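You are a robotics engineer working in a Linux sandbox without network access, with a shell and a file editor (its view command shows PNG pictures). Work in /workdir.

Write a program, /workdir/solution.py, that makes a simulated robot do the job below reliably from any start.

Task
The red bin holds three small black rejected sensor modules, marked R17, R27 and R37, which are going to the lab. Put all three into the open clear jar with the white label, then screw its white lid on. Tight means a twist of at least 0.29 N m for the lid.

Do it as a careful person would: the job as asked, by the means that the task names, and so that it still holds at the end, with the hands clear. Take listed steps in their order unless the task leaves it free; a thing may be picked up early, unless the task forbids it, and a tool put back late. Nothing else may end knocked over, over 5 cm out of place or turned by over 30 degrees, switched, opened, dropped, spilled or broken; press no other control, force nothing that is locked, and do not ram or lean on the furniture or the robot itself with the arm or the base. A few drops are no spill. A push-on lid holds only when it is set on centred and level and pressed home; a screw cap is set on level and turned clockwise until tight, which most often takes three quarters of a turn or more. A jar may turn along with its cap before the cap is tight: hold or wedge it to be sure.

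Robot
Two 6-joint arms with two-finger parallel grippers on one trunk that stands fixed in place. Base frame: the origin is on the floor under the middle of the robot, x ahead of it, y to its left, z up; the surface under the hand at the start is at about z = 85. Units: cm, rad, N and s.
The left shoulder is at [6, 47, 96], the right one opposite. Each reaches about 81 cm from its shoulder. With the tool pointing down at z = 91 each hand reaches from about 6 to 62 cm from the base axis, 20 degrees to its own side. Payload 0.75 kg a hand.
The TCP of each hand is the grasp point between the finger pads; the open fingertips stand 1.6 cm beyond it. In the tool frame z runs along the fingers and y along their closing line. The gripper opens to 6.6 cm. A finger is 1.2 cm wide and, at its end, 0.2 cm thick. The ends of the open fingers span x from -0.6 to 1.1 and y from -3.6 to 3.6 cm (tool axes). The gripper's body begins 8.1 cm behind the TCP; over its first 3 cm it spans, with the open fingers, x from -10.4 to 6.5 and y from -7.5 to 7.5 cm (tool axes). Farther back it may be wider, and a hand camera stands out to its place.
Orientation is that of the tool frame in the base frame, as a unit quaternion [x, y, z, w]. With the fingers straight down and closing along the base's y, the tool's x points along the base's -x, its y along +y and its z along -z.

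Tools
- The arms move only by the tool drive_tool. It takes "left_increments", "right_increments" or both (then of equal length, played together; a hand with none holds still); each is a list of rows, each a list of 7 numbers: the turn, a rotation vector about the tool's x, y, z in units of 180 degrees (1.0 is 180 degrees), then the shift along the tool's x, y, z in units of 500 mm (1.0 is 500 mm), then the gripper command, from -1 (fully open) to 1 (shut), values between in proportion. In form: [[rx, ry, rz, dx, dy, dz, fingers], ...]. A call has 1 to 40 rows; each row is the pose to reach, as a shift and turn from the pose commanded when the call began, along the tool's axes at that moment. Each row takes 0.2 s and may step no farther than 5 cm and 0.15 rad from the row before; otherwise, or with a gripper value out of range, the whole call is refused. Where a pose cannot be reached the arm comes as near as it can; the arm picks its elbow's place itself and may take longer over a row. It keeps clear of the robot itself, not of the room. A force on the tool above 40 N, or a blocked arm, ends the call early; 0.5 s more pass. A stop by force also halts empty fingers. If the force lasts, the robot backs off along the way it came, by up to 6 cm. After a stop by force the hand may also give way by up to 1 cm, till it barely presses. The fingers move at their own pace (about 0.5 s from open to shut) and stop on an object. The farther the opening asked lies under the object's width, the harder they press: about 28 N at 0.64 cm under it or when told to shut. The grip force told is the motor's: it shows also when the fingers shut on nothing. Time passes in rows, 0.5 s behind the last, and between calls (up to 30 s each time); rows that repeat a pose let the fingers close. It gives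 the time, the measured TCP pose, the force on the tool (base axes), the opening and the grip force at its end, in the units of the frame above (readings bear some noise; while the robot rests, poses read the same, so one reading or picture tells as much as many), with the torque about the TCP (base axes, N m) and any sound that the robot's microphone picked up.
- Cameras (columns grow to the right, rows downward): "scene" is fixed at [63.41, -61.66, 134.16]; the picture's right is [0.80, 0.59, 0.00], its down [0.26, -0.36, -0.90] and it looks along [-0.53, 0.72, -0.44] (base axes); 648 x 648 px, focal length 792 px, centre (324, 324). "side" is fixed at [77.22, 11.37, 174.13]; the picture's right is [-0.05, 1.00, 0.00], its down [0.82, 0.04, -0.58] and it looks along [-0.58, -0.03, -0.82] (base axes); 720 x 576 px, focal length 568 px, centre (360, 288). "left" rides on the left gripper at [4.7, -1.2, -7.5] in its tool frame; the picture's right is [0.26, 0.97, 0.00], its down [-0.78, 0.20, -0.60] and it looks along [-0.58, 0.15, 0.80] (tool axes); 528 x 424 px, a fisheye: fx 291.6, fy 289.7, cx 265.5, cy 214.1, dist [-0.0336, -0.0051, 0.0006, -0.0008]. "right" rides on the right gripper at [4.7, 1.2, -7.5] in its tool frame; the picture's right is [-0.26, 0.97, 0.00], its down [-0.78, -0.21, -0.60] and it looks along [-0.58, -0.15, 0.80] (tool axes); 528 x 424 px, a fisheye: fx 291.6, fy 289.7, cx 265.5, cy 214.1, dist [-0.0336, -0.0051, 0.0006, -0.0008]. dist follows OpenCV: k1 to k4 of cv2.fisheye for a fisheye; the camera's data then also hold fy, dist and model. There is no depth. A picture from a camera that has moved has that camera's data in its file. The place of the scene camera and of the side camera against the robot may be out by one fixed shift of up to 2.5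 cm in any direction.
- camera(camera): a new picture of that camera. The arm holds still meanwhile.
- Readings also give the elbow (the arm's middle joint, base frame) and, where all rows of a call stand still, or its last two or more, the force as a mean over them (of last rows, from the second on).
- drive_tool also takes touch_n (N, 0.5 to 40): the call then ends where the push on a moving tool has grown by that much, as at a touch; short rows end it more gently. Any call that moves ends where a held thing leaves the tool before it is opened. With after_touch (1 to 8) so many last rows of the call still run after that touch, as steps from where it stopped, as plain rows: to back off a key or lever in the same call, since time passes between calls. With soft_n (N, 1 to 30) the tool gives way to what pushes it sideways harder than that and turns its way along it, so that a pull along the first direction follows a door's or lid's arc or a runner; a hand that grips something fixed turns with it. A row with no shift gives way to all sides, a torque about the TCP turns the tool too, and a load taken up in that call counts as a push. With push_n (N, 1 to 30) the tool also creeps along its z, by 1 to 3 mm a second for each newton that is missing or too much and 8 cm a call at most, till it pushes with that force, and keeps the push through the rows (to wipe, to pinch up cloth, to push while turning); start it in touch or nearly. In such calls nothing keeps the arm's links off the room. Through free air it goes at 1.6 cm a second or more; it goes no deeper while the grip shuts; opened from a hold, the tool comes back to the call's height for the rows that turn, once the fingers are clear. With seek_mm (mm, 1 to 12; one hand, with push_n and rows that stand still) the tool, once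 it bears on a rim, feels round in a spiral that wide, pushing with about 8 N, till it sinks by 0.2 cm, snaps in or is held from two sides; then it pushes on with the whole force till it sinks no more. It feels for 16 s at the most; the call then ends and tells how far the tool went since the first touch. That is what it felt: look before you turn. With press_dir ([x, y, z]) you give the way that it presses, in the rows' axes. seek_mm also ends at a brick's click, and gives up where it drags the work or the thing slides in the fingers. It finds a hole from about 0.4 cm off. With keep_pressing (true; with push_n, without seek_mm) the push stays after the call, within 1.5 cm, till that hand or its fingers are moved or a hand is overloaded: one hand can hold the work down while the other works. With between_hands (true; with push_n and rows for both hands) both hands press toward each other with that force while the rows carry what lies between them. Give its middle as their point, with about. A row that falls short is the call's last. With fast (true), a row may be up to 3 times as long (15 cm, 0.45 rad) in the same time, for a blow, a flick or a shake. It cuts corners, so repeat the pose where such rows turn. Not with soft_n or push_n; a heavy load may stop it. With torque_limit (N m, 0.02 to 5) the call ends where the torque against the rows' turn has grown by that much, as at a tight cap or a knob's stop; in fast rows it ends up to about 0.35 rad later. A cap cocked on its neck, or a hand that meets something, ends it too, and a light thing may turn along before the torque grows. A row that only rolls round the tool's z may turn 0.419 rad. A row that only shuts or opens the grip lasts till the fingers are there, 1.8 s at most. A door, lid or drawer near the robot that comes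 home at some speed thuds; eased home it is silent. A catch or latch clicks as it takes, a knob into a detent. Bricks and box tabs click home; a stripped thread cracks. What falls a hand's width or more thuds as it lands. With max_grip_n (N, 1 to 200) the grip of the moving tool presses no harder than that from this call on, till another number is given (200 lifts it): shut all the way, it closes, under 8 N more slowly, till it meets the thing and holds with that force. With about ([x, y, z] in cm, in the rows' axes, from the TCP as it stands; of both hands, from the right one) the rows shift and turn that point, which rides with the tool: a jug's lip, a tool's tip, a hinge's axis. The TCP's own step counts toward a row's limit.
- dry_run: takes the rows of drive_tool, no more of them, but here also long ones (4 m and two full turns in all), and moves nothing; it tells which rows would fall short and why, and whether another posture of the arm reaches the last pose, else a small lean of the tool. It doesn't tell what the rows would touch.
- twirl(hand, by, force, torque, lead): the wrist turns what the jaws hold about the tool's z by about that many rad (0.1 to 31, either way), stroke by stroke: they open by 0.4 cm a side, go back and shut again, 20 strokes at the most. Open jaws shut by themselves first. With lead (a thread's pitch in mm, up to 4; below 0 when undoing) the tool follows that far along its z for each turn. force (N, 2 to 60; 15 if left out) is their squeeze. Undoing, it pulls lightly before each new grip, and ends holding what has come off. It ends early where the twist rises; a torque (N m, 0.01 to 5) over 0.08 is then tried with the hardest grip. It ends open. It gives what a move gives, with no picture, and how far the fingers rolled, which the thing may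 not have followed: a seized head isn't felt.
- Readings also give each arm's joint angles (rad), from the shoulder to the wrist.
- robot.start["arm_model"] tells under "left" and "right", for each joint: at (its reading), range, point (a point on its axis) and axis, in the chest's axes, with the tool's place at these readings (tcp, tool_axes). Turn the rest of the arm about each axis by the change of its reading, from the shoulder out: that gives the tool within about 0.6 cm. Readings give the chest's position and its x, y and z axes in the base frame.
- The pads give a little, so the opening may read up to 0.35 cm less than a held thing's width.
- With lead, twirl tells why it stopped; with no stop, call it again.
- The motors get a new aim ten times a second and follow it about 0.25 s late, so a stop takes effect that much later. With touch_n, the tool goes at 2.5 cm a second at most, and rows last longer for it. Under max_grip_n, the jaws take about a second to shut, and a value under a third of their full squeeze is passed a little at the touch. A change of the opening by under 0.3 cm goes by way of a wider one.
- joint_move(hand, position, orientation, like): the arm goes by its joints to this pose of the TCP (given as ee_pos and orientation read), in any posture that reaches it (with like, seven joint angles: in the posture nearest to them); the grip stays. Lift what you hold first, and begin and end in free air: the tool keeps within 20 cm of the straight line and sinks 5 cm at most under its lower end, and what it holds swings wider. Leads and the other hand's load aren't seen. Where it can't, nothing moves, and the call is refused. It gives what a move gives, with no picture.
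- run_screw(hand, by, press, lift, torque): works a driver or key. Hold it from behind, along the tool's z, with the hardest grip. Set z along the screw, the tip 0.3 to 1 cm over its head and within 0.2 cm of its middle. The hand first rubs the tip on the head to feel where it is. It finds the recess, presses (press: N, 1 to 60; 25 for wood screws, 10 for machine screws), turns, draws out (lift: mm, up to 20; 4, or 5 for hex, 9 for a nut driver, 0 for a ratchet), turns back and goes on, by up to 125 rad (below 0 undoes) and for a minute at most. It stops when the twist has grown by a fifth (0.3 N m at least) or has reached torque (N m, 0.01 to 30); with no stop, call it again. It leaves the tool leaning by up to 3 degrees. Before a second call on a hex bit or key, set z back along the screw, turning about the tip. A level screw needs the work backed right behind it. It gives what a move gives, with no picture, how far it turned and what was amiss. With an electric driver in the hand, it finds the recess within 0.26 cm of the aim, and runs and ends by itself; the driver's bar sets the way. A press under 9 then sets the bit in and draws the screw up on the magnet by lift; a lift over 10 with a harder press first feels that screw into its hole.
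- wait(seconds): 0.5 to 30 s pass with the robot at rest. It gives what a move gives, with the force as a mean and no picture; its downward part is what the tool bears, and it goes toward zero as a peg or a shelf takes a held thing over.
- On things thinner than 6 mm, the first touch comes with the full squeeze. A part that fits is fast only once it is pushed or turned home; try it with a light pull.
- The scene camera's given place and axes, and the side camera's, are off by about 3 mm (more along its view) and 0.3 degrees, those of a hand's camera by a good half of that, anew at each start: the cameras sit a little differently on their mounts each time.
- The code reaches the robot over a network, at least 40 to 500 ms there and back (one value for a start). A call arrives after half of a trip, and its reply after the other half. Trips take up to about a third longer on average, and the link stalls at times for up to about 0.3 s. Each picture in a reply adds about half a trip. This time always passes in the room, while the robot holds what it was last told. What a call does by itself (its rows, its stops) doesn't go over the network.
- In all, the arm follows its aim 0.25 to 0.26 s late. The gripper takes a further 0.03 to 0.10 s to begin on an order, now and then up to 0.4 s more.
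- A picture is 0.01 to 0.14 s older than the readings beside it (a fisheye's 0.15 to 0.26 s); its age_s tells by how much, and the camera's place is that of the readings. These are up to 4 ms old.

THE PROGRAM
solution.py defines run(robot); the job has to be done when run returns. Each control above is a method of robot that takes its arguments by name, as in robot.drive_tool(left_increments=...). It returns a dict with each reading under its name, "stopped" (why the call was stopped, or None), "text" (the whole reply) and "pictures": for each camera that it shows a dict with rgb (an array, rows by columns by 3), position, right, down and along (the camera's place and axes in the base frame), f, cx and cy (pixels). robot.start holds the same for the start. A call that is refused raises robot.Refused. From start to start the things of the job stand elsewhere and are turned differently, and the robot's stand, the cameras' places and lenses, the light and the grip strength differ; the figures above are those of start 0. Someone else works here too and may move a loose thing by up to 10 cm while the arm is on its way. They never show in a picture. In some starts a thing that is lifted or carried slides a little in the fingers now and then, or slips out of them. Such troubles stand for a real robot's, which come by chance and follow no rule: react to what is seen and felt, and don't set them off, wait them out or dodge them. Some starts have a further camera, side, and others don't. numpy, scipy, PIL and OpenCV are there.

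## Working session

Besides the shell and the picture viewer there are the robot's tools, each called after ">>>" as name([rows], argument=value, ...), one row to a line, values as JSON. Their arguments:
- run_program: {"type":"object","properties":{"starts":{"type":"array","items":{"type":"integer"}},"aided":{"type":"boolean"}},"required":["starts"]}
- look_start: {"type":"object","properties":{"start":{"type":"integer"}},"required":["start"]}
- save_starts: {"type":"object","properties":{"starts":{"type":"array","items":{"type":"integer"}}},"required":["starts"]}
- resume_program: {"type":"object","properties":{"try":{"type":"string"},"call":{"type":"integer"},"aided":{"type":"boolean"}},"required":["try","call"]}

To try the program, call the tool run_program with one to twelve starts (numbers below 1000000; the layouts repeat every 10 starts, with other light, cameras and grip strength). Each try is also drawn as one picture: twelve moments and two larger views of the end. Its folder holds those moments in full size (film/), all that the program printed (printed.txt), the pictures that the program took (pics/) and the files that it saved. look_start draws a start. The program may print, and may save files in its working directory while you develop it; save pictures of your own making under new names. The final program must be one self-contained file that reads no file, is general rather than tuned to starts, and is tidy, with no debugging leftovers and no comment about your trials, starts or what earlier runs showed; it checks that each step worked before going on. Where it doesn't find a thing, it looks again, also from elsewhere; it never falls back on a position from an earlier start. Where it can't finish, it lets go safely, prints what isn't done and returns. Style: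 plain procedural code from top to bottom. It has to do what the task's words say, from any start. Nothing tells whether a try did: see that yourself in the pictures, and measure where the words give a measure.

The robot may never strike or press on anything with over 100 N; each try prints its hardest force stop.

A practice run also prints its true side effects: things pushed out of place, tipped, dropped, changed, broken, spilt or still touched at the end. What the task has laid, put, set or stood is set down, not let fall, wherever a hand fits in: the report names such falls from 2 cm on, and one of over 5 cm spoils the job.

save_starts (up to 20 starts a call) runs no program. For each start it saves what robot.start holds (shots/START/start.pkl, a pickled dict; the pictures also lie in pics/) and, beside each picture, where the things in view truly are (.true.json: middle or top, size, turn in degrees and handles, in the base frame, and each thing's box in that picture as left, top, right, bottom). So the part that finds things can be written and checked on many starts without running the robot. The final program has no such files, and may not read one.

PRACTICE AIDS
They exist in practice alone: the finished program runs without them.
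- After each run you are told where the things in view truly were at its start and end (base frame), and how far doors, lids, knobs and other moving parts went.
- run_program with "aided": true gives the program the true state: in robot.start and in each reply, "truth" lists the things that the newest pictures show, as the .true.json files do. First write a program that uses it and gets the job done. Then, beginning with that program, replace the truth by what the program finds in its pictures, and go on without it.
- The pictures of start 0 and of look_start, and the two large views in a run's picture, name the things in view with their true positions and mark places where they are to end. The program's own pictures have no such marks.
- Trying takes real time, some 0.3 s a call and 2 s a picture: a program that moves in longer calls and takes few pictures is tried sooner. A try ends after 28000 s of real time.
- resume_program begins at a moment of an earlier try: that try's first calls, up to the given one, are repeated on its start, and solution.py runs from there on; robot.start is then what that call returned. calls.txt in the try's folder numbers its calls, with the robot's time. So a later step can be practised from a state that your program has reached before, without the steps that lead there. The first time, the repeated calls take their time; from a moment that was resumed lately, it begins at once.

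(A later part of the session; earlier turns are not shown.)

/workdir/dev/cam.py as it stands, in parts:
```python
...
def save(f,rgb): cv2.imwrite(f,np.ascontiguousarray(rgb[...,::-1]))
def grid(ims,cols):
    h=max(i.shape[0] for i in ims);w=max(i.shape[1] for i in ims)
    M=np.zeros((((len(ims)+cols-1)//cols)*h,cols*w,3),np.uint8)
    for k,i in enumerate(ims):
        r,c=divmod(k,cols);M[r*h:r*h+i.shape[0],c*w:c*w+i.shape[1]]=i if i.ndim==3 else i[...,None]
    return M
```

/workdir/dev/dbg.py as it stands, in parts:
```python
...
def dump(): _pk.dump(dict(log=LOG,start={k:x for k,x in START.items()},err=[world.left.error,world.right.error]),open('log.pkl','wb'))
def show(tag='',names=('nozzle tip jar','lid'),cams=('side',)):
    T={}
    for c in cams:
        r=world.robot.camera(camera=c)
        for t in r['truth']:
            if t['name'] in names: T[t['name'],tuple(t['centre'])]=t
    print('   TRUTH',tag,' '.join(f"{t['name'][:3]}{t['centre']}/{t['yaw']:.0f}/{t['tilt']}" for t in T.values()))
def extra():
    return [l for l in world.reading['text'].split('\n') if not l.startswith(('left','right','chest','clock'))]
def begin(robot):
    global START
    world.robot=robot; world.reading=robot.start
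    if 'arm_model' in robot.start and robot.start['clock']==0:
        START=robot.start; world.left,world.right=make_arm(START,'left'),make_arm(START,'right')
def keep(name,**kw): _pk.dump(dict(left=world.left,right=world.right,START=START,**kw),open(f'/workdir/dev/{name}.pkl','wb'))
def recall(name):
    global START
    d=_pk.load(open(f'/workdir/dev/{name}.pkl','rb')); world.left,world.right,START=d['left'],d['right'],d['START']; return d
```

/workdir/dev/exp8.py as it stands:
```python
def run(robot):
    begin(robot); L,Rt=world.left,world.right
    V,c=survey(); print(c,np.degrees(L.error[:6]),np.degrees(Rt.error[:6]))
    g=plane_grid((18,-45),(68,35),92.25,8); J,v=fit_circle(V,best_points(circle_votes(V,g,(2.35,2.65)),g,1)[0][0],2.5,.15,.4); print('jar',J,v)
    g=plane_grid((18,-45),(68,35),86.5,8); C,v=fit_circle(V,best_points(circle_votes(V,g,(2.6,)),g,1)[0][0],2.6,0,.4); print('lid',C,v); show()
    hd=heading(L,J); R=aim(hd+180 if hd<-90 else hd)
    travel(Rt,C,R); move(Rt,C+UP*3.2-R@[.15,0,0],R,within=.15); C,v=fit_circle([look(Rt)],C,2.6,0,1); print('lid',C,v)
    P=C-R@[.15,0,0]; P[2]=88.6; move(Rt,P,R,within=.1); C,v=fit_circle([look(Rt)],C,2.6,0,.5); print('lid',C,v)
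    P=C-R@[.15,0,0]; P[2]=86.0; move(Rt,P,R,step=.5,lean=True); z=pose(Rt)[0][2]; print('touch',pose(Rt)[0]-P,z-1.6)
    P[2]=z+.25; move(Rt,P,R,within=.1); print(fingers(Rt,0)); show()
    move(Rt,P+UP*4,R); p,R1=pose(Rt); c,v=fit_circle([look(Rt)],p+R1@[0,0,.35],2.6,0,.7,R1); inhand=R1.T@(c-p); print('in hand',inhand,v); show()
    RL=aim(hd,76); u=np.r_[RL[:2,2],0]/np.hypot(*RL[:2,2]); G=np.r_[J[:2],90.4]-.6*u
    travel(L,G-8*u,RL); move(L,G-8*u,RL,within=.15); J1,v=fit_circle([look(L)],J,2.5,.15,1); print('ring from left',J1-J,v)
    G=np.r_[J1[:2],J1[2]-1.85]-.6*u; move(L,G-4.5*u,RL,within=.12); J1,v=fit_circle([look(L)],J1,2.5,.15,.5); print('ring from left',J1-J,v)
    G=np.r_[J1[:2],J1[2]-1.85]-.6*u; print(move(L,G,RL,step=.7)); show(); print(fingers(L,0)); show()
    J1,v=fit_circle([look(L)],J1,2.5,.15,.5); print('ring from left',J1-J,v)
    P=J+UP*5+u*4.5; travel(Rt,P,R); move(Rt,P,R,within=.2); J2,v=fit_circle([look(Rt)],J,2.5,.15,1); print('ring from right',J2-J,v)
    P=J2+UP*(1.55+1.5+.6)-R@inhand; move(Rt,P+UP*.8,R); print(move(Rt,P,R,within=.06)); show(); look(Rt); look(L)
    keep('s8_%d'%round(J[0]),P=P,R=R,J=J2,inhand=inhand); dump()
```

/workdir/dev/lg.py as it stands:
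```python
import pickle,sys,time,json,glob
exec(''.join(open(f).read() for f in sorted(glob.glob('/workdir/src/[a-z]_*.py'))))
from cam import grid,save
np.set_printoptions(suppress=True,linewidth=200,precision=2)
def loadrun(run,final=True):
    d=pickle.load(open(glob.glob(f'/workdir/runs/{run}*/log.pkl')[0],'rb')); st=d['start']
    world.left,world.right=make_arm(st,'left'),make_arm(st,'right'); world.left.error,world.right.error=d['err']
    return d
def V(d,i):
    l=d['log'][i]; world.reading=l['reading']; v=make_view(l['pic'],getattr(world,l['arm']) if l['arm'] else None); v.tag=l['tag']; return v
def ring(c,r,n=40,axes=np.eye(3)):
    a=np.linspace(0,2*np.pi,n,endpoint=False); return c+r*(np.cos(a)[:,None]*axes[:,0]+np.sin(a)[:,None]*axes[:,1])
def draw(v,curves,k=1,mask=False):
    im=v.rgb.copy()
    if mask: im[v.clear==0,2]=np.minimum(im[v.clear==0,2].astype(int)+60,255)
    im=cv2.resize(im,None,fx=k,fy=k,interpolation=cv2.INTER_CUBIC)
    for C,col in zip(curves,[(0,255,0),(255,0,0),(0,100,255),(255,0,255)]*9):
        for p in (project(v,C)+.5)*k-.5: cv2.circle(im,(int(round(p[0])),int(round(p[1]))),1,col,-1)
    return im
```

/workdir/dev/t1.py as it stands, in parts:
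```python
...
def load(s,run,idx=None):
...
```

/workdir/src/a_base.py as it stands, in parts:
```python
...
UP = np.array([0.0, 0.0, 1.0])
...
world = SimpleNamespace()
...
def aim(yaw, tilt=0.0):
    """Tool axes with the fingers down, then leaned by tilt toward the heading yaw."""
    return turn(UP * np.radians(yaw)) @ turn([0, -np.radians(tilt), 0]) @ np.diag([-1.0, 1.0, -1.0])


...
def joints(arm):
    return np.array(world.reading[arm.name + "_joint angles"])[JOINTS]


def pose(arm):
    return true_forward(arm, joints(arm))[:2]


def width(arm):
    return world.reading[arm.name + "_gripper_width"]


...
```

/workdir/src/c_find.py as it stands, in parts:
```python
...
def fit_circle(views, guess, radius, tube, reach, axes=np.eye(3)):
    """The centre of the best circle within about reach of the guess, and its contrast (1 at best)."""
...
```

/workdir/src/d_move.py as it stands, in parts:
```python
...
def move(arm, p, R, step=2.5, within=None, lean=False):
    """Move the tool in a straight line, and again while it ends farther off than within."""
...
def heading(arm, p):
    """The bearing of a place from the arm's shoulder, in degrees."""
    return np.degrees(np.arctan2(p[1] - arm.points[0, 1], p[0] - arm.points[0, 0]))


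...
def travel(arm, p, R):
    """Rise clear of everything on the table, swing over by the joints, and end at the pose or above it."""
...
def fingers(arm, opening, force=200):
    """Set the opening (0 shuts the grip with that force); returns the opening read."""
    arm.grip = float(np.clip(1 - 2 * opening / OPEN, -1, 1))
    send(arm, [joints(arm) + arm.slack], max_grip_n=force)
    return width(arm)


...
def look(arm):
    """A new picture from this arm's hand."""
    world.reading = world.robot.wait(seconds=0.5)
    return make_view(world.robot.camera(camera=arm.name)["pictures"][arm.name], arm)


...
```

View /workdir/dev/m1.png

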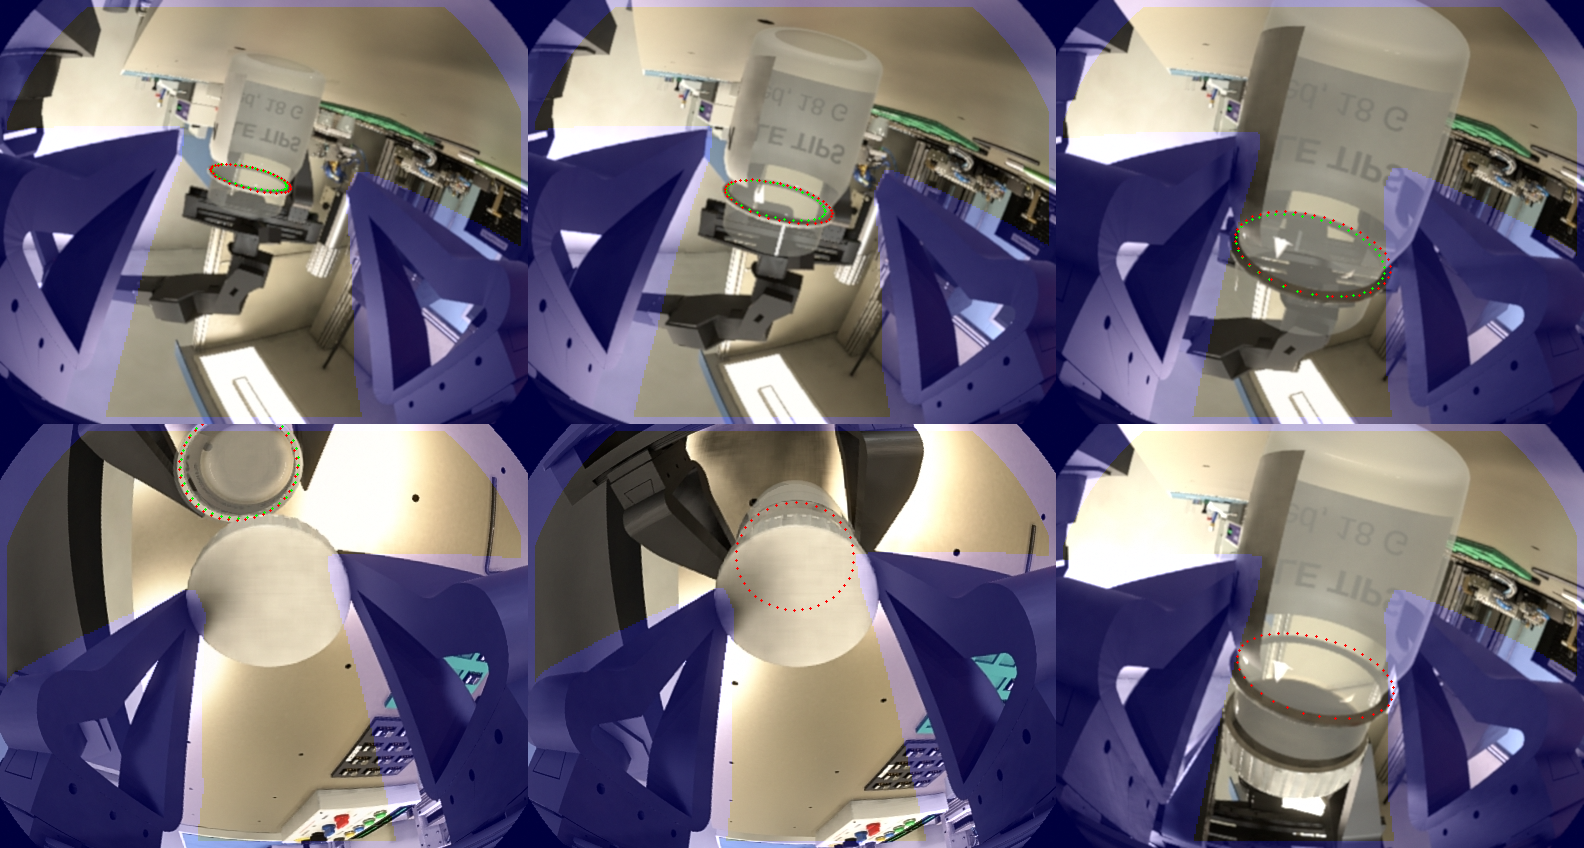

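```bash
cd /workdir; tail -4 runs/009_start7/calls.txt | cut -c1-200; ls dev/*.pkl; cat > dev/exp9.py <<'EOF'
def roll(arm,by,**kw):
    n=int(np.ceil(abs(by)/0.14)); rows=[[0,0,float(by*(i+1)/n/np.pi),0,0,0,arm.grip] for i in range(n)]
    world.reading=world.robot.drive_tool(**{arm.name+'_increments':rows+[rows[-1]]*2},**kw)
    print('roll',by,'q6',joints(arm)[5],'z',pose(arm)[0],'T',world.reading[arm.name+'_ft_torque'],world.reading['left_ft_torque'],'w',width(arm),extra()); show()
def run(robot):
    begin(robot); d=recall(STATE); L,Rt=world.left,world.right; P,R=d['P'],d['R']
    print(P,pose(Rt)[0])
    for dz in (.6,1.0,1.4,1.8,2.2):
        move(Rt,P-UP*dz+OFF,R,step=.3,lean=True); print(dz,pose(Rt)[0]-P,extra()); show()
    look(L)
    for k in range(5):
        roll(Rt,.9,torque_limit=.4)
        if world.reading['stopped']: break
        if k%2==0:
            fingers(Rt,6.2); show(); roll(Rt,-1.8); fingers(Rt,0)
    look(L); dump()
STATE='s8_32'; OFF=np.array([0,0,0.])
EOF
dev/mk exp9
```

```text
87 256.9 s wait
88 257.3 s camera
89 259.2 s wait
90 259.8 s camera
dev/s8_33.pkl
```

```bash
cd /workdir; sed -i 's/s8_32/s8_33/' dev/exp9.py; dev/mk exp9
```

```text
(no output)
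```

>>> resume_program(try="009_start7", call=89, aided=true)

```text
start 7: the program ran to its end; ended at 318 s after 39 calls; force stops 0; side effects: tip jar is still touched; tip jar/cap is still touched; picture: runs/010_start7/film.png
truly, at the start (base frame, cm): rejected sensor module middle [42.9, 21.4, 85.7], turned -90.0 degrees; nozzle tip jar middle [32.9, -9.1, 89.4], turned 0.0 degrees; rejected sensor module middle [43.0, 17.4, 85.7], turned -90.0 degrees; rejected sensor module middle [43.1, 13.4, 85.7], turned -90.0 degrees; lid middle [40.0, -19.0, 85.7], turned -90.0 degrees; red reject bin middle [43.0, 16.8, 87.5], turned -90.0 degrees; hex key middle [55.0, -7.2, 85.2], turned -70.0 degrees; green module tray middle [57.8, -22.2, 85.4], turned -90.0 degrees; sensor module middle [53.8, -34.3, 85.7], turned -90.0 degrees; sensor module middle [61.8, -16.8, 85.7], turned -90.0 degrees; sensor module middle [61.8, -20.4, 85.7], turned -90.0 degrees; foam swab middle [61.3, -3.5, 85.4], turned -75.0 degrees
truly, at the end (base frame, cm): rejected sensor module middle [42.9, 21.4, 85.7], turned -90.0 degrees; nozzle tip jar middle [31.7, -9.5, 89.5], turned -1.0 degrees; rejected sensor module middle [43.0, 17.4, 85.7], turned -90.0 degrees; rejected sensor module middle [43.1, 13.4, 85.7], turned -90.0 degrees; lid middle [31.7, -9.4, 93.5], turned 13.0 degrees; hex key middle [55.0, -7.2, 85.2], turned -70.0 degrees; green module tray middle [57.8, -22.2, 85.4], turned -90.0 degrees; foam swab middle [61.3, -3.5, 85.4], turned -75.0 degrees; red reject bin middle [43.0, 16.8, 87.5], turned -90.0 degrees; sensor module middle [61.8, -16.8, 85.7], turned -90.0 degrees; sensor module middle [61.8, -20.4, 85.7], turned -90.0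 degrees; sensor module middle [61.8, -24.0, 85.7], turned -90.0 degrees; sensor module middle [61.8, -27.6, 85.7], turned -90.0 degrees; sensor module middle [57.8, -34.3, 85.7], turned -90.0 degrees; sensor module middle [61.8, -34.3, 85.7], turned -90.0 degrees; antistatic dust brush middle [67.5, -24.7, 85.4], turned -78.0 degrees
truly, parts that move: red main switch turns from 0 (shut) to 90 (open) degrees: 90 at the start, 90 to 90 on the way, 90 at the end; top drawer slides from 0 (shut) to 380 (open) mm: 0 at the start, 0 to 0 on the way, 0 at the end
[32.5  -9.61 96.39] [32.49 -9.73 96.3 ]
0.6 [-0.04  0.07 -0.44] []
   TRUTH  noz[32.8, -9.2, 89.7]/1/0 lid[32.8, -9.1, 94.7]/-90/0
1.0 [-0.02 -0.   -0.82] []
   TRUTH  noz[32.8, -9.2, 89.7]/1/0 lid[32.8, -9.2, 94.4]/-90/0
1.4 [-0.01  0.01 -1.12] []
   TRUTH  noz[32.8, -9.2, 89.7]/1/0 lid[32.8, -9.2, 94.1]/-90/0
1.8 [ 0.08 -0.02 -1.28] []
   TRUTH  noz[32.9, -9.1, 89.6]/1/0 lid[32.9, -9.1, 93.9]/-90/0
2.2 [ 0.11  0.09 -1.43] []
   TRUTH  noz[32.9, -9.0, 89.4]/1/0 lid[32.9, -9.1, 93.7]/-90/1
roll 0.9 q6 2.998 z [32.59 -9.51 94.87] T [-0.55, 0.41, 0.16] [-0.16, -0.18, -0.05] w 5.0 []
   TRUTH  noz[32.9, -9.0, 89.4]/1/0 lid[32.9, -9.1, 93.6]/-141/1
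   TRUTH  noz[32.9, -9.1, 89.4]/1/0 lid[32.9, -9.1, 93.7]/-141/0
roll -1.8 q6 1.234 z [ 34.12 -10.76  94.39] T [0.07, -0.29, -0.27] [-0.02, 0.03, 0.37] w 6.16 []
   TRUTH  noz[32.1, -9.5, 89.4]/0/1 lid[32.1, -9.5, 93.7]/-142/1
roll 0.9 q6 2.093 z [ 33.73 -11.06  94.34] T [-0.84, 0.35, 0.29] [0.15, 0.0, -0.04] w 4.48 []
   TRUTH  noz[33.2, -8.9, 89.4]/1/1 lid[33.2, -8.8, 93.6]/170/1
roll 0.9 q6 3.009 z [ 32.91 -10.51  94.33] T [-0.56, 0.38, 0.07] [-0.09, 0.04, -0.09] w 4.48 []
   TRUTH  noz[34.1, -8.4, 89.4]/2/2 lid[34.1, -8.3, 93.6]/118/2
   TRUTH  noz[33.9, -8.5, 89.4]/2/2 lid[33.8, -8.5, 93.6]/117/2
roll -1.8 q6 1.236 z [ 34.12 -10.82  94.38] T [-0.18, -0.18, -0.27] [-0.09, 0.06, 0.37] w 6.15 []
   TRUTH  noz[32.1, -9.4, 89.4]/0/1 lid[32.1, -9.3, 93.6]/115/1
roll 0.9 q6 2.089 z [ 33.8  -11.06  94.32] T [-0.75, 0.22, 0.32] [0.01, 0.12, -0.05] w 4.3 []
   TRUTH  noz[33.2, -8.9, 89.5]/1/2 lid[33.2, -8.7, 93.5]/67/2
roll 0.9 q6 2.986 z [ 32.92 -10.56  94.29] T [-0.77, -0.07, 0.44] [-0.23, 0.3, -0.36] w 4.3 []
   TRUTH  noz[34.1, -8.4, 89.5]/2/3 lid[34.2, -8.2, 93.5]/16/3
   TRUTH  noz[33.7, -8.6, 89.5]/1/2 lid[33.7, -8.4, 93.5]/15/2
roll -1.8 q6 1.234 z [ 34.09 -10.8   94.33] T [0.25, -0.57, -0.26] [-0.1, 0.09, 0.39] w 6.14 []
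   TRUTH  noz[32.1, -9.4, 89.5]/0/2 lid[32.1, -9.2, 93.5]/13/2
```

```bash
cd /workdir; ls runs/010_start7 runs/010_start7/film runs/010_start7/pics | head -60
```

```text
runs/010_start7:
calls.txt
film
film.png
log.pkl
pics
printed.txt
solution.py

runs/010_start7/film:
00_0s.png
01_20s.png
02_42s.png
03_64s.png
04_87s.png
05_114s.png
06_132s.png
07_163s.png
08_191s.png
09_229s.png
10_273s.png
11_318s.png

runs/010_start7/pics:
119_side.json
119_side.png
122_side.json
122_side.png
124_side.json
124_side.png
126_side.json
126_side.png
128_side.json
128_side.png
130_left.json
130_left.png
133_side.json
133_side.png
135_side.json
135_side.png
137_side.json
137_side.png
140_side.json
140_side.png
143_side.json
143_side.png
145_side.json
145_side.png
147_side.json
147_side.png
150_side.json
150_side.png
153_side.json
153_side.png
155_side.json
155_side.png
157_side.json
157_side.png
160_left.json
160_left.png
```

View /workdir/runs/010_start7/film.png

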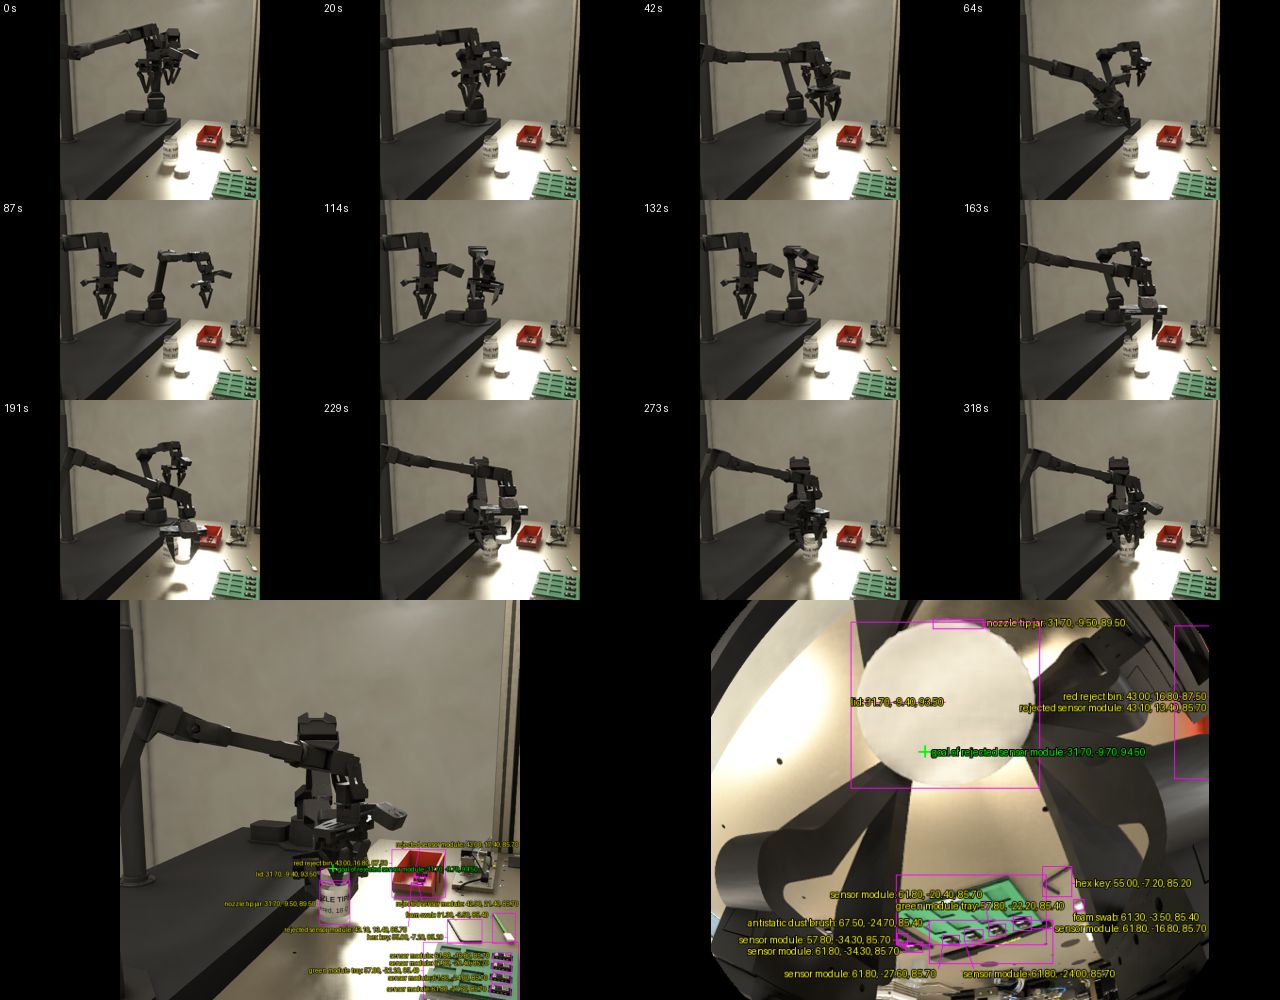

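```bash
cd /workdir/runs/010_start7/pics; python -c "
import cv2,numpy as np,json
ims=[]
for n in ('128','133','137','143'):
    im=cv2.imread(n+'_side.png'); print(im.shape); ims.append(im)
d=json.load(open('128_side.json')); print(d)
p=np.array(d['position']); R=np.stack([d['right'],d['down'],d['along']],1); Y=(np.array([32,-7,99.])-p)@R; u,v=(Y[:2]/Y[2]*d['f']+[d['cx'],d['cy']]).astype(int)
ims=[cv2.resize((255*(cv2.copyMakeBorder(i,200,200,200,200,0)[v+90:v+310,u+70:u+330]/255.)**.6).astype(np.uint8),None,fx=2.6,fy=2.6,interpolation=cv2.INTER_CUBIC) for i in ims]
cv2.imwrite('/workdir/dev/m1.png',np.vstack([np.hstack(ims[:2]),np.hstack(ims[2:])]))
"
```

```text
(576, 720, 3)
(576, 720, 3)
(576, 720, 3)
(576, 720, 3)
{'position': [78.47, -41.0, 143.9], 'right': [0.6356, 0.772, 0.0], 'down': [0.4238, -0.349, -0.8358], 'along': [-0.6453, 0.5313, -0.549], 'f': 791.3, 'cx': 360.0, 'cy': 288.0, 'age_s': 0.114}
```

View /workdir/dev/m1.png

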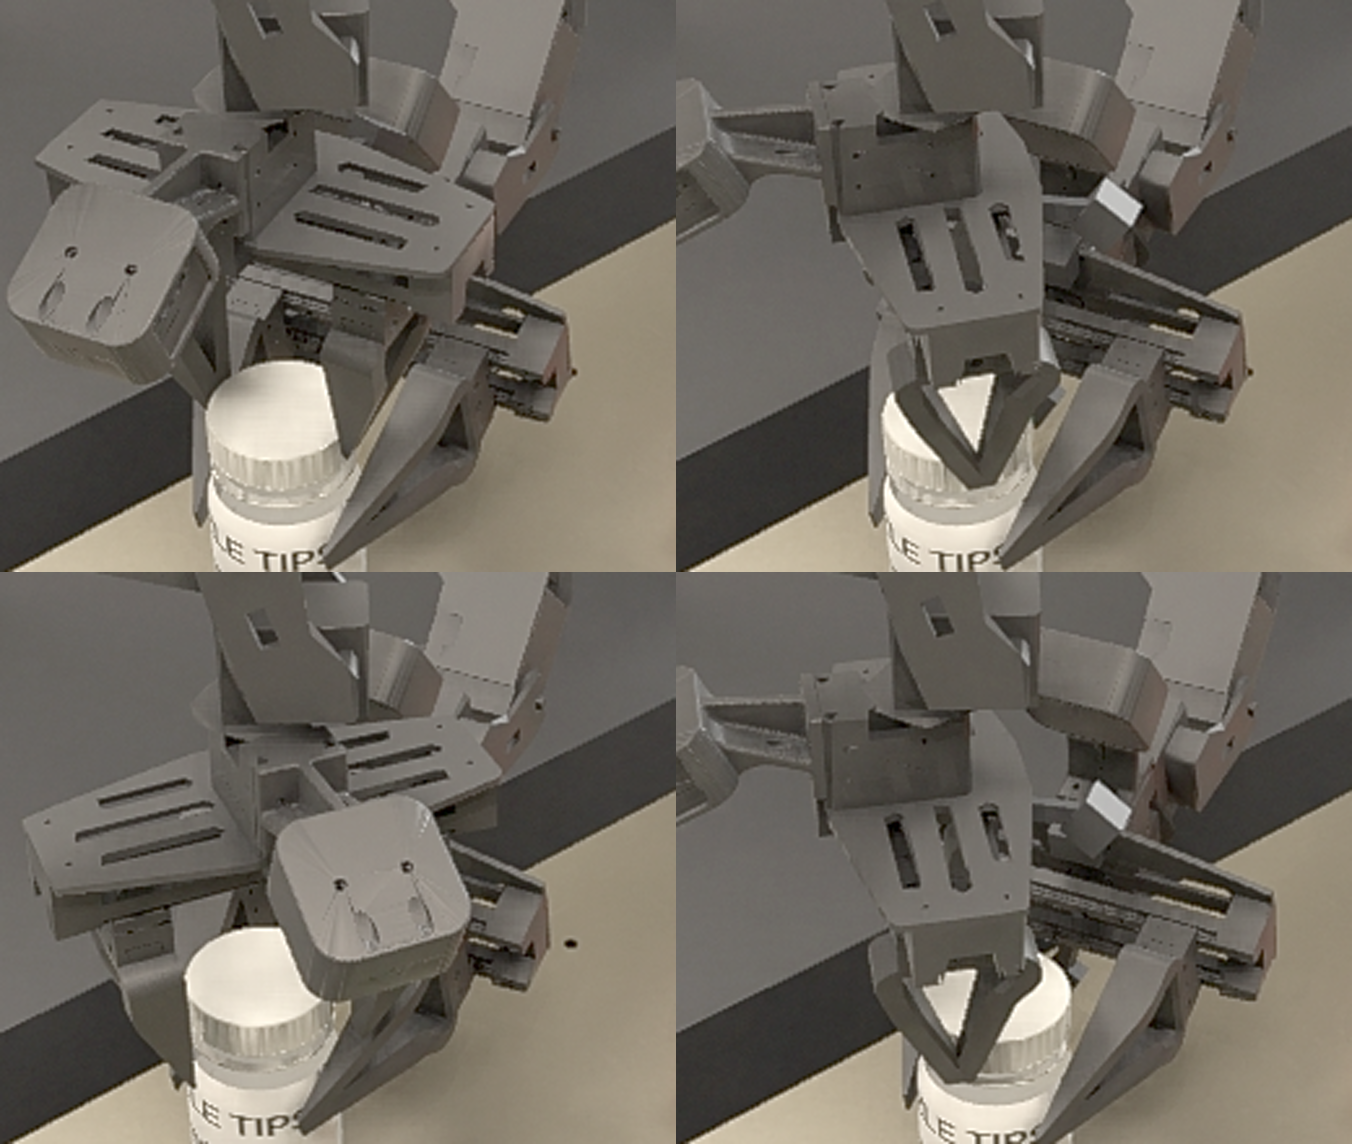

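```bash
cd /workdir; python - <<'EOF'
s=open('dev/exp8.py').read()
i=s.index("    RL=aim(hd,76)")
s=s[:i]+'''    RL=aim(hd,76); u=np.r_[RL[:2,2],0]/np.hypot(*RL[:2,2]); G=np.r_[J[:2],90.4]-.7*u
    travel(L,G-8*u,RL); move(L,G-8*u,RL); move(L,G-4.8*u,RL,within=.12); look(L)
    print(move(L,G,RL,step=.7)); print(fingers(L,0)); move(L,pose(L)[0]-UP*.3,RL,lean=True); show(); print(pose(L)[0]-G)
    P=J+UP*5+u*3.5; travel(Rt,P,R); move(Rt,P,R,within=.2); J2,v=fit_circle([look(Rt)],J,2.5,.15,1); print('ring from right',J2-J,v)
    R=aim(hd+35)
    P=J2+UP*(1.55+1.5+.6)-R@inhand; move(Rt,P+UP*.8,R); print(move(Rt,P,R,within=.06)); show(); look(Rt); look(L)
    keep('s8_%d'%round(J[0]),P=P,R=R,J=J2,inhand=inhand,hd=hd); dump()
'''
s=s.replace("hd=heading(L,J); R=aim(hd+180 if hd<-90 else hd)","hd=heading(L,J); R=aim(hd+35)")
open('dev/exp8.py','w').write(s)
EOF
dev/mk exp8
cat > dev/exp9.py <<'EOF'
def roll(arm,by,**kw):
    n=int(np.ceil(abs(by)/0.1)); rows=[[0,0,float(by*(i+1)/n/np.pi),0,0,0,arm.grip] for i in range(n)]
    q=joints(arm)[5]
    world.reading=world.robot.drive_tool(**{arm.name+'_increments':rows+[rows[-1]]*3},**kw)
    print('roll',by,'dq6 %.3f'%(joints(arm)[5]-q),pose(arm)[0],'T',world.reading[arm.name+'_ft_torque'][2],world.reading['left_ft_torque'][2],'w',width(arm),extra(),end=' '); show()
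    return world.reading[arm.name+'_ft_torque'][2]
def run(robot):
    begin(robot); d=recall(STATE); L,Rt=world.left,world.right; P,R,J,hd=d['P'],d['R'],d['J'],d['hd']
    move(Rt,P-UP*2+OFF,R,step=.2,lean=True); print(pose(Rt)[0]-P,extra()); show()
    for k in range(5):
        if k<2: roll(Rt,1.22)
        else:
            for i in range(8):
                T=roll(Rt,.15)
                if T>1.1: break
            if T>1.1: break
        fingers(Rt,6.4); p=np.r_[J[:2]-R[:2]@[.2,0,0],94.6]; move(Rt,p,R,within=.1); fingers(Rt,0)
    look(L); dump()
STATE='s8_33'; OFF=np.array([0,0,0.])
EOF
```

```text
(no output)
```

>>> run_program(starts=[7], aided=true)

```text
start 7: the program ran to its end; ended at 255 s after 86 calls; force stops 0; side effects: tip jar/cap is still touched; picture: runs/011_start7/film.png
truly, at the start (base frame, cm): rejected sensor module middle [42.9, 21.4, 85.7], turned -90.0 degrees; nozzle tip jar middle [32.9, -9.1, 89.4], turned 0.0 degrees; rejected sensor module middle [43.0, 17.4, 85.7], turned -90.0 degrees; rejected sensor module middle [43.1, 13.4, 85.7], turned -90.0 degrees; lid middle [40.0, -19.0, 85.7], turned -90.0 degrees; red reject bin middle [43.0, 16.8, 87.5], turned -90.0 degrees; hex key middle [55.0, -7.2, 85.2], turned -70.0 degrees; green module tray middle [57.8, -22.2, 85.4], turned -90.0 degrees; sensor module middle [53.8, -34.3, 85.7], turned -90.0 degrees; sensor module middle [61.8, -16.8, 85.7], turned -90.0 degrees; sensor module middle [61.8, -20.4, 85.7], turned -90.0 degrees; foam swab middle [61.3, -3.5, 85.4], turned -75.0 degrees
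truly, at the end (base frame, cm): rejected sensor module middle [42.9, 21.4, 85.7], turned -90.0 degrees; nozzle tip jar middle [29.3, -14.0, 89.4], turned -6.0 degrees; rejected sensor module middle [43.0, 17.4, 85.7], turned -90.0 degrees; rejected sensor module middle [43.1, 13.4, 85.7], turned -90.0 degrees; lid middle [34.0, -9.2, 94.8], turned -90.0 degrees; hex key middle [55.0, -7.2, 85.2], turned -70.0 degrees; red reject bin middle [43.0, 16.8, 87.5], turned -90.0 degrees; green module tray middle [57.8, -22.2, 85.4], turned -90.0 degrees; foam swab middle [61.3, -3.5, 85.4], turned -75.0 degrees; sensor module middle [61.8, -16.8, 85.7], turned -90.0 degrees; sensor module middle [61.8, -20.4, 85.7], turned -90.0 degrees; sensor module middle [61.8, -24.0, 85.7], turned -90.0 degrees; sensor module middle [53.8, -34.3, 85.7], turned -90.0 degrees; sensor module middle [61.8, -27.6, 85.7], turned -90.0 degrees; sensor module middle [57.8, -34.3, 85.7], turned -90.0 degrees; sensor module middle [53.8, -37.9, 85.7], turned -90.0 degrees
truly, parts that move: red main switch turns from 0 (shut) to 90 (open) degrees: 90 at the start, 90 to 90 on the way, 90 at the end; top drawer slides from 0 (shut) to 380 (open) mm: 0 at the start, 0 to 0 on the way, 0 at the end
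[ 42 195 158 242 207 201  81  72 127 182  58] [ 0.05 -0.34  0.56  1.33 -1.03  1.5 ] [ 0.77 -0.06  0.28 -3.16  1.55 -1.44]
jar [32.45 -9.44 92.3 ] 0.5063782911871595
lid [ 39.46 -19.41  86.43] 0.546604516915977
   TRUTH  noz[32.9, -9.1, 89.4]/0/0 lid[40.0, -19.0, 85.7]/-90/0
lid [ 39.54 -19.19  86.39] 0.5688785910606384
lid [ 39.52 -19.18  86.48] 0.58476722240448
touch [0.01 0.02 0.74] 85.14237760523845
5.09
   TRUTH  noz[32.9, -9.1, 89.4]/0/0 lid[40.1, -18.8, 85.8]/-90/0
in hand [0.12 0.2  0.48] 0.4621420961159926
   TRUTH  noz[32.9, -9.1, 89.4]/0/0 lid[40.0, -18.9, 89.8]/-89/1
0.13182270102785157
0.0
   TRUTH  noz[29.3, -14.0, 89.4]/-6/0 lid[40.1, -18.8, 90.0]/-89/0
[ 0.19  0.07 -0.11]
ring from right [ 1.27  0.03 -0.38] 0.025193985472334195
0.059678486520385474
   TRUTH  noz[29.3, -14.0, 89.4]/-6/0 lid[34.0, -9.3, 94.8]/-90/1
```

```bash
cd /workdir/dev; cat > c2.py <<'EOF'
from lg import *
d=loadrun('011'); J=np.array([32.45,-9.44,92.3]); ims=[]
for i in range(11,17):
    v=V(d,i); ims.append(cv2.resize(draw(v,[ring(J,2.5)],1),None,fx=.75,fy=.75)); print(i,v.arm.name,pose(v.arm)[0],world.reading['clock'])
save('m1.png',grid(ims,3))
EOF
python c2.py; sed -n 55,86p ../runs/011_start7/calls.txt | cut -c1-150
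```

```text
11 right [ 39.56 -19.59  89.61] 172.4
12 right [ 39.63 -19.21  88.62] 180.8
13 right [ 39.55 -19.31  90.96] 194.9
14 left [30.01 -4.54 90.43] 216.7
15 right [ 33.93 -12.62  97.38] 236.0
16 right [33.66 -9.64 96.06] 251.4
55 191.0 s camera
56 193.5 s drive_tool
57 194.9 s wait
58 195.5 s camera
59 196.4 s camera
60 203.5 s drive_tool
61 210.1 s drive_tool
62 213.0 s drive_tool
63 215.2 s drive_tool
64 216.7 s wait
65 217.1 s camera
66 220.7 s drive_tool
67 222.2 s drive_tool
68 224.0 s drive_tool
69 224.5 s camera
70 227.2 s drive_tool
71 230.3 s drive_tool
72 232.4 s drive_tool
73 234.5 s drive_tool
74 236.0 s wait
75 236.5 s camera
76 239.3 s drive_tool
77 241.2 s drive_tool
78 243.2 s drive_tool
79 245.2 s drive_tool
80 247.3 s drive_tool
81 249.3 s drive_tool
82 249.8 s camera
83 251.4 s wait
84 252.0 s camera
85 253.8 s wait
86 254.3 s camera
```

View /workdir/dev/m1.png

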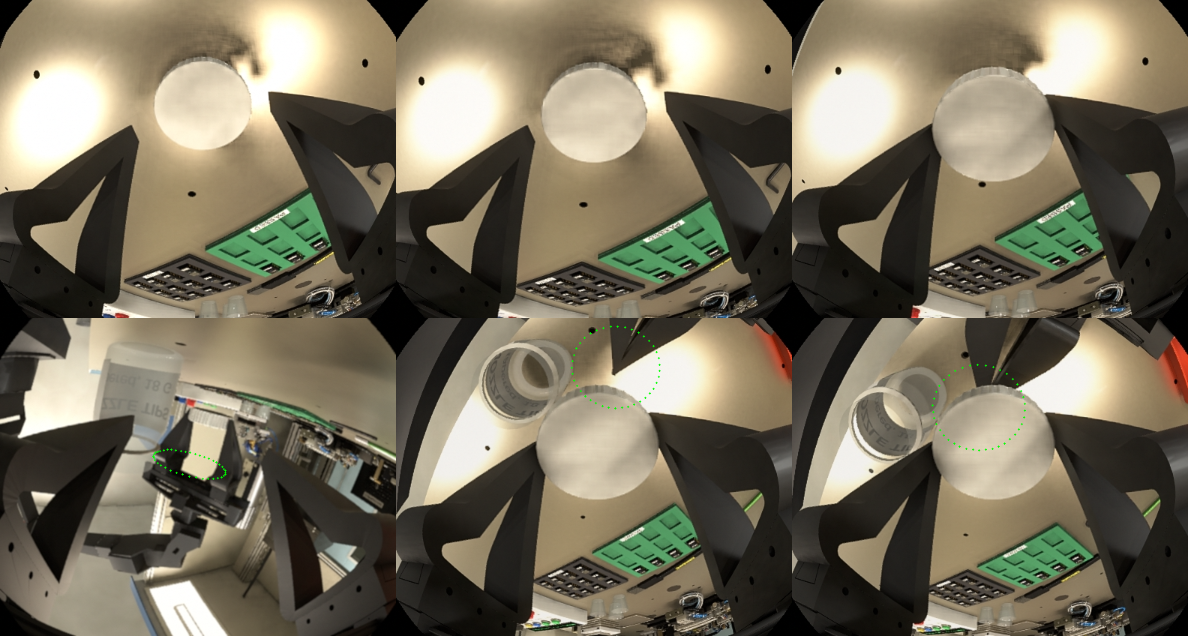

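>>> run_program(starts=[17], aided=true)

```text
start 17: the program ran to its end; ended at 223 s after 91 calls; force stops 0; side effects: tip jar is still touched; tip jar/cap is still touched; picture: runs/012_start17/film.png
truly, at the start (base frame, cm): rejected sensor module middle [42.9, 21.4, 85.7], turned -90.0 degrees; nozzle tip jar middle [32.9, -9.1, 89.4], turned 0.0 degrees; rejected sensor module middle [43.0, 17.4, 85.7], turned -90.0 degrees; rejected sensor module middle [43.1, 13.4, 85.7], turned -90.0 degrees; lid middle [40.0, -19.0, 85.7], turned -90.0 degrees; red reject bin middle [43.0, 16.8, 87.5], turned -90.0 degrees; hex key middle [55.0, -7.2, 85.2], turned -70.0 degrees; green module tray middle [57.8, -22.2, 85.4], turned -90.0 degrees; sensor module middle [61.8, -16.8, 85.7], turned -90.0 degrees; sensor module middle [53.8, -34.3, 85.7], turned -90.0 degrees; foam swab middle [61.3, -3.5, 85.4], turned -75.0 degrees; sensor module middle [61.8, -20.4, 85.7], turned -90.0 degrees
truly, at the end (base frame, cm): rejected sensor module middle [42.9, 21.4, 85.7], turned -90.0 degrees; nozzle tip jar middle [32.9, -9.5, 89.4], turned 1.0 degrees; rejected sensor module middle [43.0, 17.4, 85.7], turned -90.0 degrees; rejected sensor module middle [43.1, 13.4, 85.7], turned -90.0 degrees; lid middle [32.7, -9.2, 95.2], turned -89.0 degrees; hex key middle [55.0, -7.2, 85.2], turned -70.0 degrees; red reject bin middle [43.0, 16.8, 87.5], turned -90.0 degrees; green module tray middle [57.8, -22.2, 85.4], turned -90.0 degrees; foam swab middle [61.3, -3.5, 85.4], turned -75.0 degrees; sensor module middle [61.8, -16.8, 85.7], turned -90.0 degrees; sensor module middle [61.8, -20.4, 85.7], turned -90.0 degrees; sensor module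 middle [61.8, -24.0, 85.7], turned -90.0 degrees; sensor module middle [53.8, -34.3, 85.7], turned -90.0 degrees; sensor module middle [61.8, -27.6, 85.7], turned -90.0 degrees; sensor module middle [57.8, -34.3, 85.7], turned -90.0 degrees; sensor module middle [53.8, -37.9, 85.7], turned -90.0 degrees
truly, parts that move: red main switch turns from 0 (shut) to 90 (open) degrees: 90 at the start, 90 to 90 on the way, 90 at the end; top drawer slides from 0 (shut) to 380 (open) mm: 0 at the start, 0 to 0 on the way, 0 at the end
[ 20 193 144 247 209 190  93  69 137 184  55] [-0.13 -0.15  0.37  1.21 -1.06  1.43] [ 0.78  0.09  0.17 -3.24  1.41 -1.4 ]
jar [32.6  -9.38 92.33] 0.5679864001784813
lid [ 39.65 -19.35  86.47] 0.6190902246642359
   TRUTH  noz[32.9, -9.1, 89.4]/0/0 lid[40.0, -19.0, 85.7]/-90/0
lid [ 39.7  -19.25  86.41] 0.5827505588531494
lid [ 39.66 -19.27  86.49] 0.6140062808990479
touch [0.02 0.1  0.5 ] 84.89687593443084
5.11
   TRUTH  noz[32.9, -9.1, 89.4]/0/0 lid[40.0, -18.9, 85.8]/-90/1
in hand [0.21 0.07 0.17] 0.45664436412307446
   TRUTH  noz[32.9, -9.1, 89.4]/0/0 lid[39.9, -18.9, 89.7]/-89/1
0.22054359989693567
5.46
   TRUTH  noz[32.9, -9.3, 89.4]/1/1 lid[40.0, -18.8, 90.0]/-89/1
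[-0.1  -0.13 -0.19]
ring from right [ 0.01 -0.2  -0.17] 0.47361263632774353
0.0865861968729367
   TRUTH  noz[32.9, -9.4, 89.4]/1/1 lid[32.7, -9.3, 95.1]/-89/1
```

```bash
cd /workdir; ls dev/*.pkl; dev/mk exp9
```

```text
dev/s8_32.pkl
dev/s8_33.pkl
```

>>> resume_program(try="012_start17", call=90, aided=true)

```text
start 17: the program ran to its end; ended at 334 s after 87 calls; force stops 0; side effects: tip jar was pushed out of place; tip jar is still touched; picture: runs/013_start17/film.png
truly, at the start (base frame, cm): rejected sensor module middle [42.9, 21.4, 85.7], turned -90.0 degrees; nozzle tip jar middle [32.9, -9.1, 89.4], turned 0.0 degrees; rejected sensor module middle [43.0, 17.4, 85.7], turned -90.0 degrees; rejected sensor module middle [43.1, 13.4, 85.7], turned -90.0 degrees; lid middle [40.0, -19.0, 85.7], turned -90.0 degrees; red reject bin middle [43.0, 16.8, 87.5], turned -90.0 degrees; hex key middle [55.0, -7.2, 85.2], turned -70.0 degrees; green module tray middle [57.8, -22.2, 85.4], turned -90.0 degrees; sensor module middle [61.8, -16.8, 85.7], turned -90.0 degrees; sensor module middle [53.8, -34.3, 85.7], turned -90.0 degrees; foam swab middle [61.3, -3.5, 85.4], turned -75.0 degrees; sensor module middle [61.8, -20.4, 85.7], turned -90.0 degrees
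truly, at the end (base frame, cm): rejected sensor module middle [42.9, 21.4, 85.7], turned -90.0 degrees; nozzle tip jar middle [32.5, -6.8, 89.9], turned -37.0 degrees; rejected sensor module middle [43.0, 17.4, 85.7], turned -90.0 degrees; rejected sensor module middle [43.1, 13.4, 85.7], turned -90.0 degrees; lid middle [44.3, -13.3, 85.7], turned -106.0 degrees; hex key middle [55.0, -7.2, 85.2], turned -70.0 degrees; red reject bin middle [43.0, 16.8, 87.5], turned -90.0 degrees; green module tray middle [57.8, -22.2, 85.4], turned -90.0 degrees; foam swab middle [61.3, -3.5, 85.4], turned -75.0 degrees; sensor module middle [61.8, -16.8, 85.7], turned -90.0 degrees; sensor module middle [61.8, -20.4, 85.7], turned -90.0 degrees; sensor module middle [61.8, -24.0, 85.7], turned -90.0 degrees; sensor module middle [53.8, -34.3, 85.7], turned -90.0 degrees; sensor module middle [61.8, -27.6, 85.7], turned -90.0 degrees; sensor module middle [57.8, -34.3, 85.7], turned -90.0 degrees; sensor module middle [53.8, -37.9, 85.7], turned -90.0 degrees
truly, parts that move: red main switch turns from 0 (shut) to 90 (open) degrees: 90 at the start, 90 to 90 on the way, 90 at the end; top drawer slides from 0 (shut) to 380 (open) mm: 0 at the start, 0 to 0 on the way, 0 at the end
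ll 0.15 dq6 0.138 [ 33.63 -10.69  94.84] T 0.03 0.04 w 0.0 []    TRUTH  noz[33.1, -7.5, 89.5]/-49/4 lid[44.3, -13.3, 85.7]/-106/180
roll 0.15 dq6 0.150 [ 33.63 -10.69  94.84] T 0.01 -0.08 w 0.0 []    TRUTH  noz[33.2, -7.5, 89.5]/-49/4 lid[44.3, -13.3, 85.7]/-106/180
roll 0.15 dq6 0.113 [32.43 -9.3  94.73] T 0.53 -0.4 w 4.42 []    TRUTH  noz[31.7, -8.2, 89.6]/-51/4 lid[44.3, -13.3, 85.7]/-106/180
roll 0.15 dq6 0.136 [32.52 -9.44 94.67] T 0.67 -0.53 w 4.43 []    TRUTH  noz[31.8, -8.2, 89.6]/-51/4 lid[44.3, -13.3, 85.7]/-106/180
roll 0.15 dq6 0.177 [32.83 -9.75 94.71] T 0.29 -0.29 w 4.24 []    TRUTH  noz[32.1, -8.0, 89.5]/-51/4 lid[44.3, -13.3, 85.7]/-106/180
roll 0.15 dq6 0.127 [33.02 -9.96 94.72] T 0.69 -0.63 w 4.12 []    TRUTH  noz[32.3, -7.9, 89.5]/-51/3 lid[44.3, -13.3, 85.7]/-106/180
roll 0.15 dq6 0.176 [ 33.26 -10.36  94.66] T 0.24 -0.23 w 3.49 []    TRUTH  noz[32.7, -7.7, 89.5]/-50/3 lid[44.3, -13.3, 85.7]/-106/180
roll 0.15 dq6 0.168 [ 33.45 -10.68  94.67] T -0.03 0.09 w 0.0 ['stopped in row 5 (right hand): the held thing left the tool; the commanded pose is now the measured one']    TRUTH  noz[33.1, -7.4, 89.5]/-50/4 lid[44.3, -13.3, 85.7]/-106/180
roll 0.15 dq6 0.148 [ 33.45 -10.68  94.67] T 0.02 -0.02 w 0.0 []    TRUTH  noz[33.2, -7.3, 89.5]/-50/4 lid[44.3, -13.3, 85.7]/-106/180
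roll 0.15 dq6 0.150 [ 33.47 -10.68  94.72] T 0.03 -0.1 w 0.0 []    TRUTH  noz[33.3, -7.3, 89.5]/-50/4 lid[44.3, -13.3, 85.7]/-106/180
roll 0.15 dq6 0.139 [32.55 -9.36 94.72] T 0.02 0.04 w 0.0 []    TRUTH  noz[30.8, -7.9, 89.8]/-42/20 lid[44.3, -13.3, 85.7]/-106/180
roll 0.15 dq6 0.147 [32.55 -9.36 94.81] T 0.01 0.02 w 0.0 []    TRUTH  noz[30.9, -7.9, 89.8]/-42/20 lid[44.3, -13.3, 85.7]/-106/180
roll 0.15 dq6 0.155 [32.53 -9.39 94.81] T -0.02 0.06 w 0.0 []    TRUTH  noz[30.9, -7.9, 89.8]/-42/20 lid[44.3, -13.3, 85.7]/-106/180
roll 0.15 dq6 0.157 [32.5  -9.43 94.75] T -0.01 0.1 w 0.0 []    TRUTH  noz[31.0, -7.8, 89.8]/-42/20 lid[44.3, -13.3, 85.7]/-106/180
roll 0.15 dq6 0.142 [32.46 -9.41 94.75] T 0.01 0.1 w 0.0 []    TRUTH  noz[31.1, -7.8, 89.8]/-42/20 lid[44.3, -13.3, 85.7]/-106/180
roll 0.15 dq6 0.150 [32.46 -9.41 94.75] T 0.04 0.07 w 0.0 []    TRUTH  noz[31.2, -7.7, 89.8]/-42/20 lid[44.3, -13.3, 85.7]/-106/180
roll 0.15 dq6 0.147 [32.42 -9.4  94.69] T 0.04 0.09 w 0.0 []    TRUTH  noz[31.3, -7.7, 89.8]/-41/20 lid[44.3, -13.3, 85.7]/-106/180
roll 0.15 dq6 0.155 [32.3  -9.32 94.74] T -0.03 0.06 w 0.0 []    TRUTH  noz[31.4, -7.6, 89.8]/-41/21 lid[44.3, -13.3, 85.7]/-106/180
```

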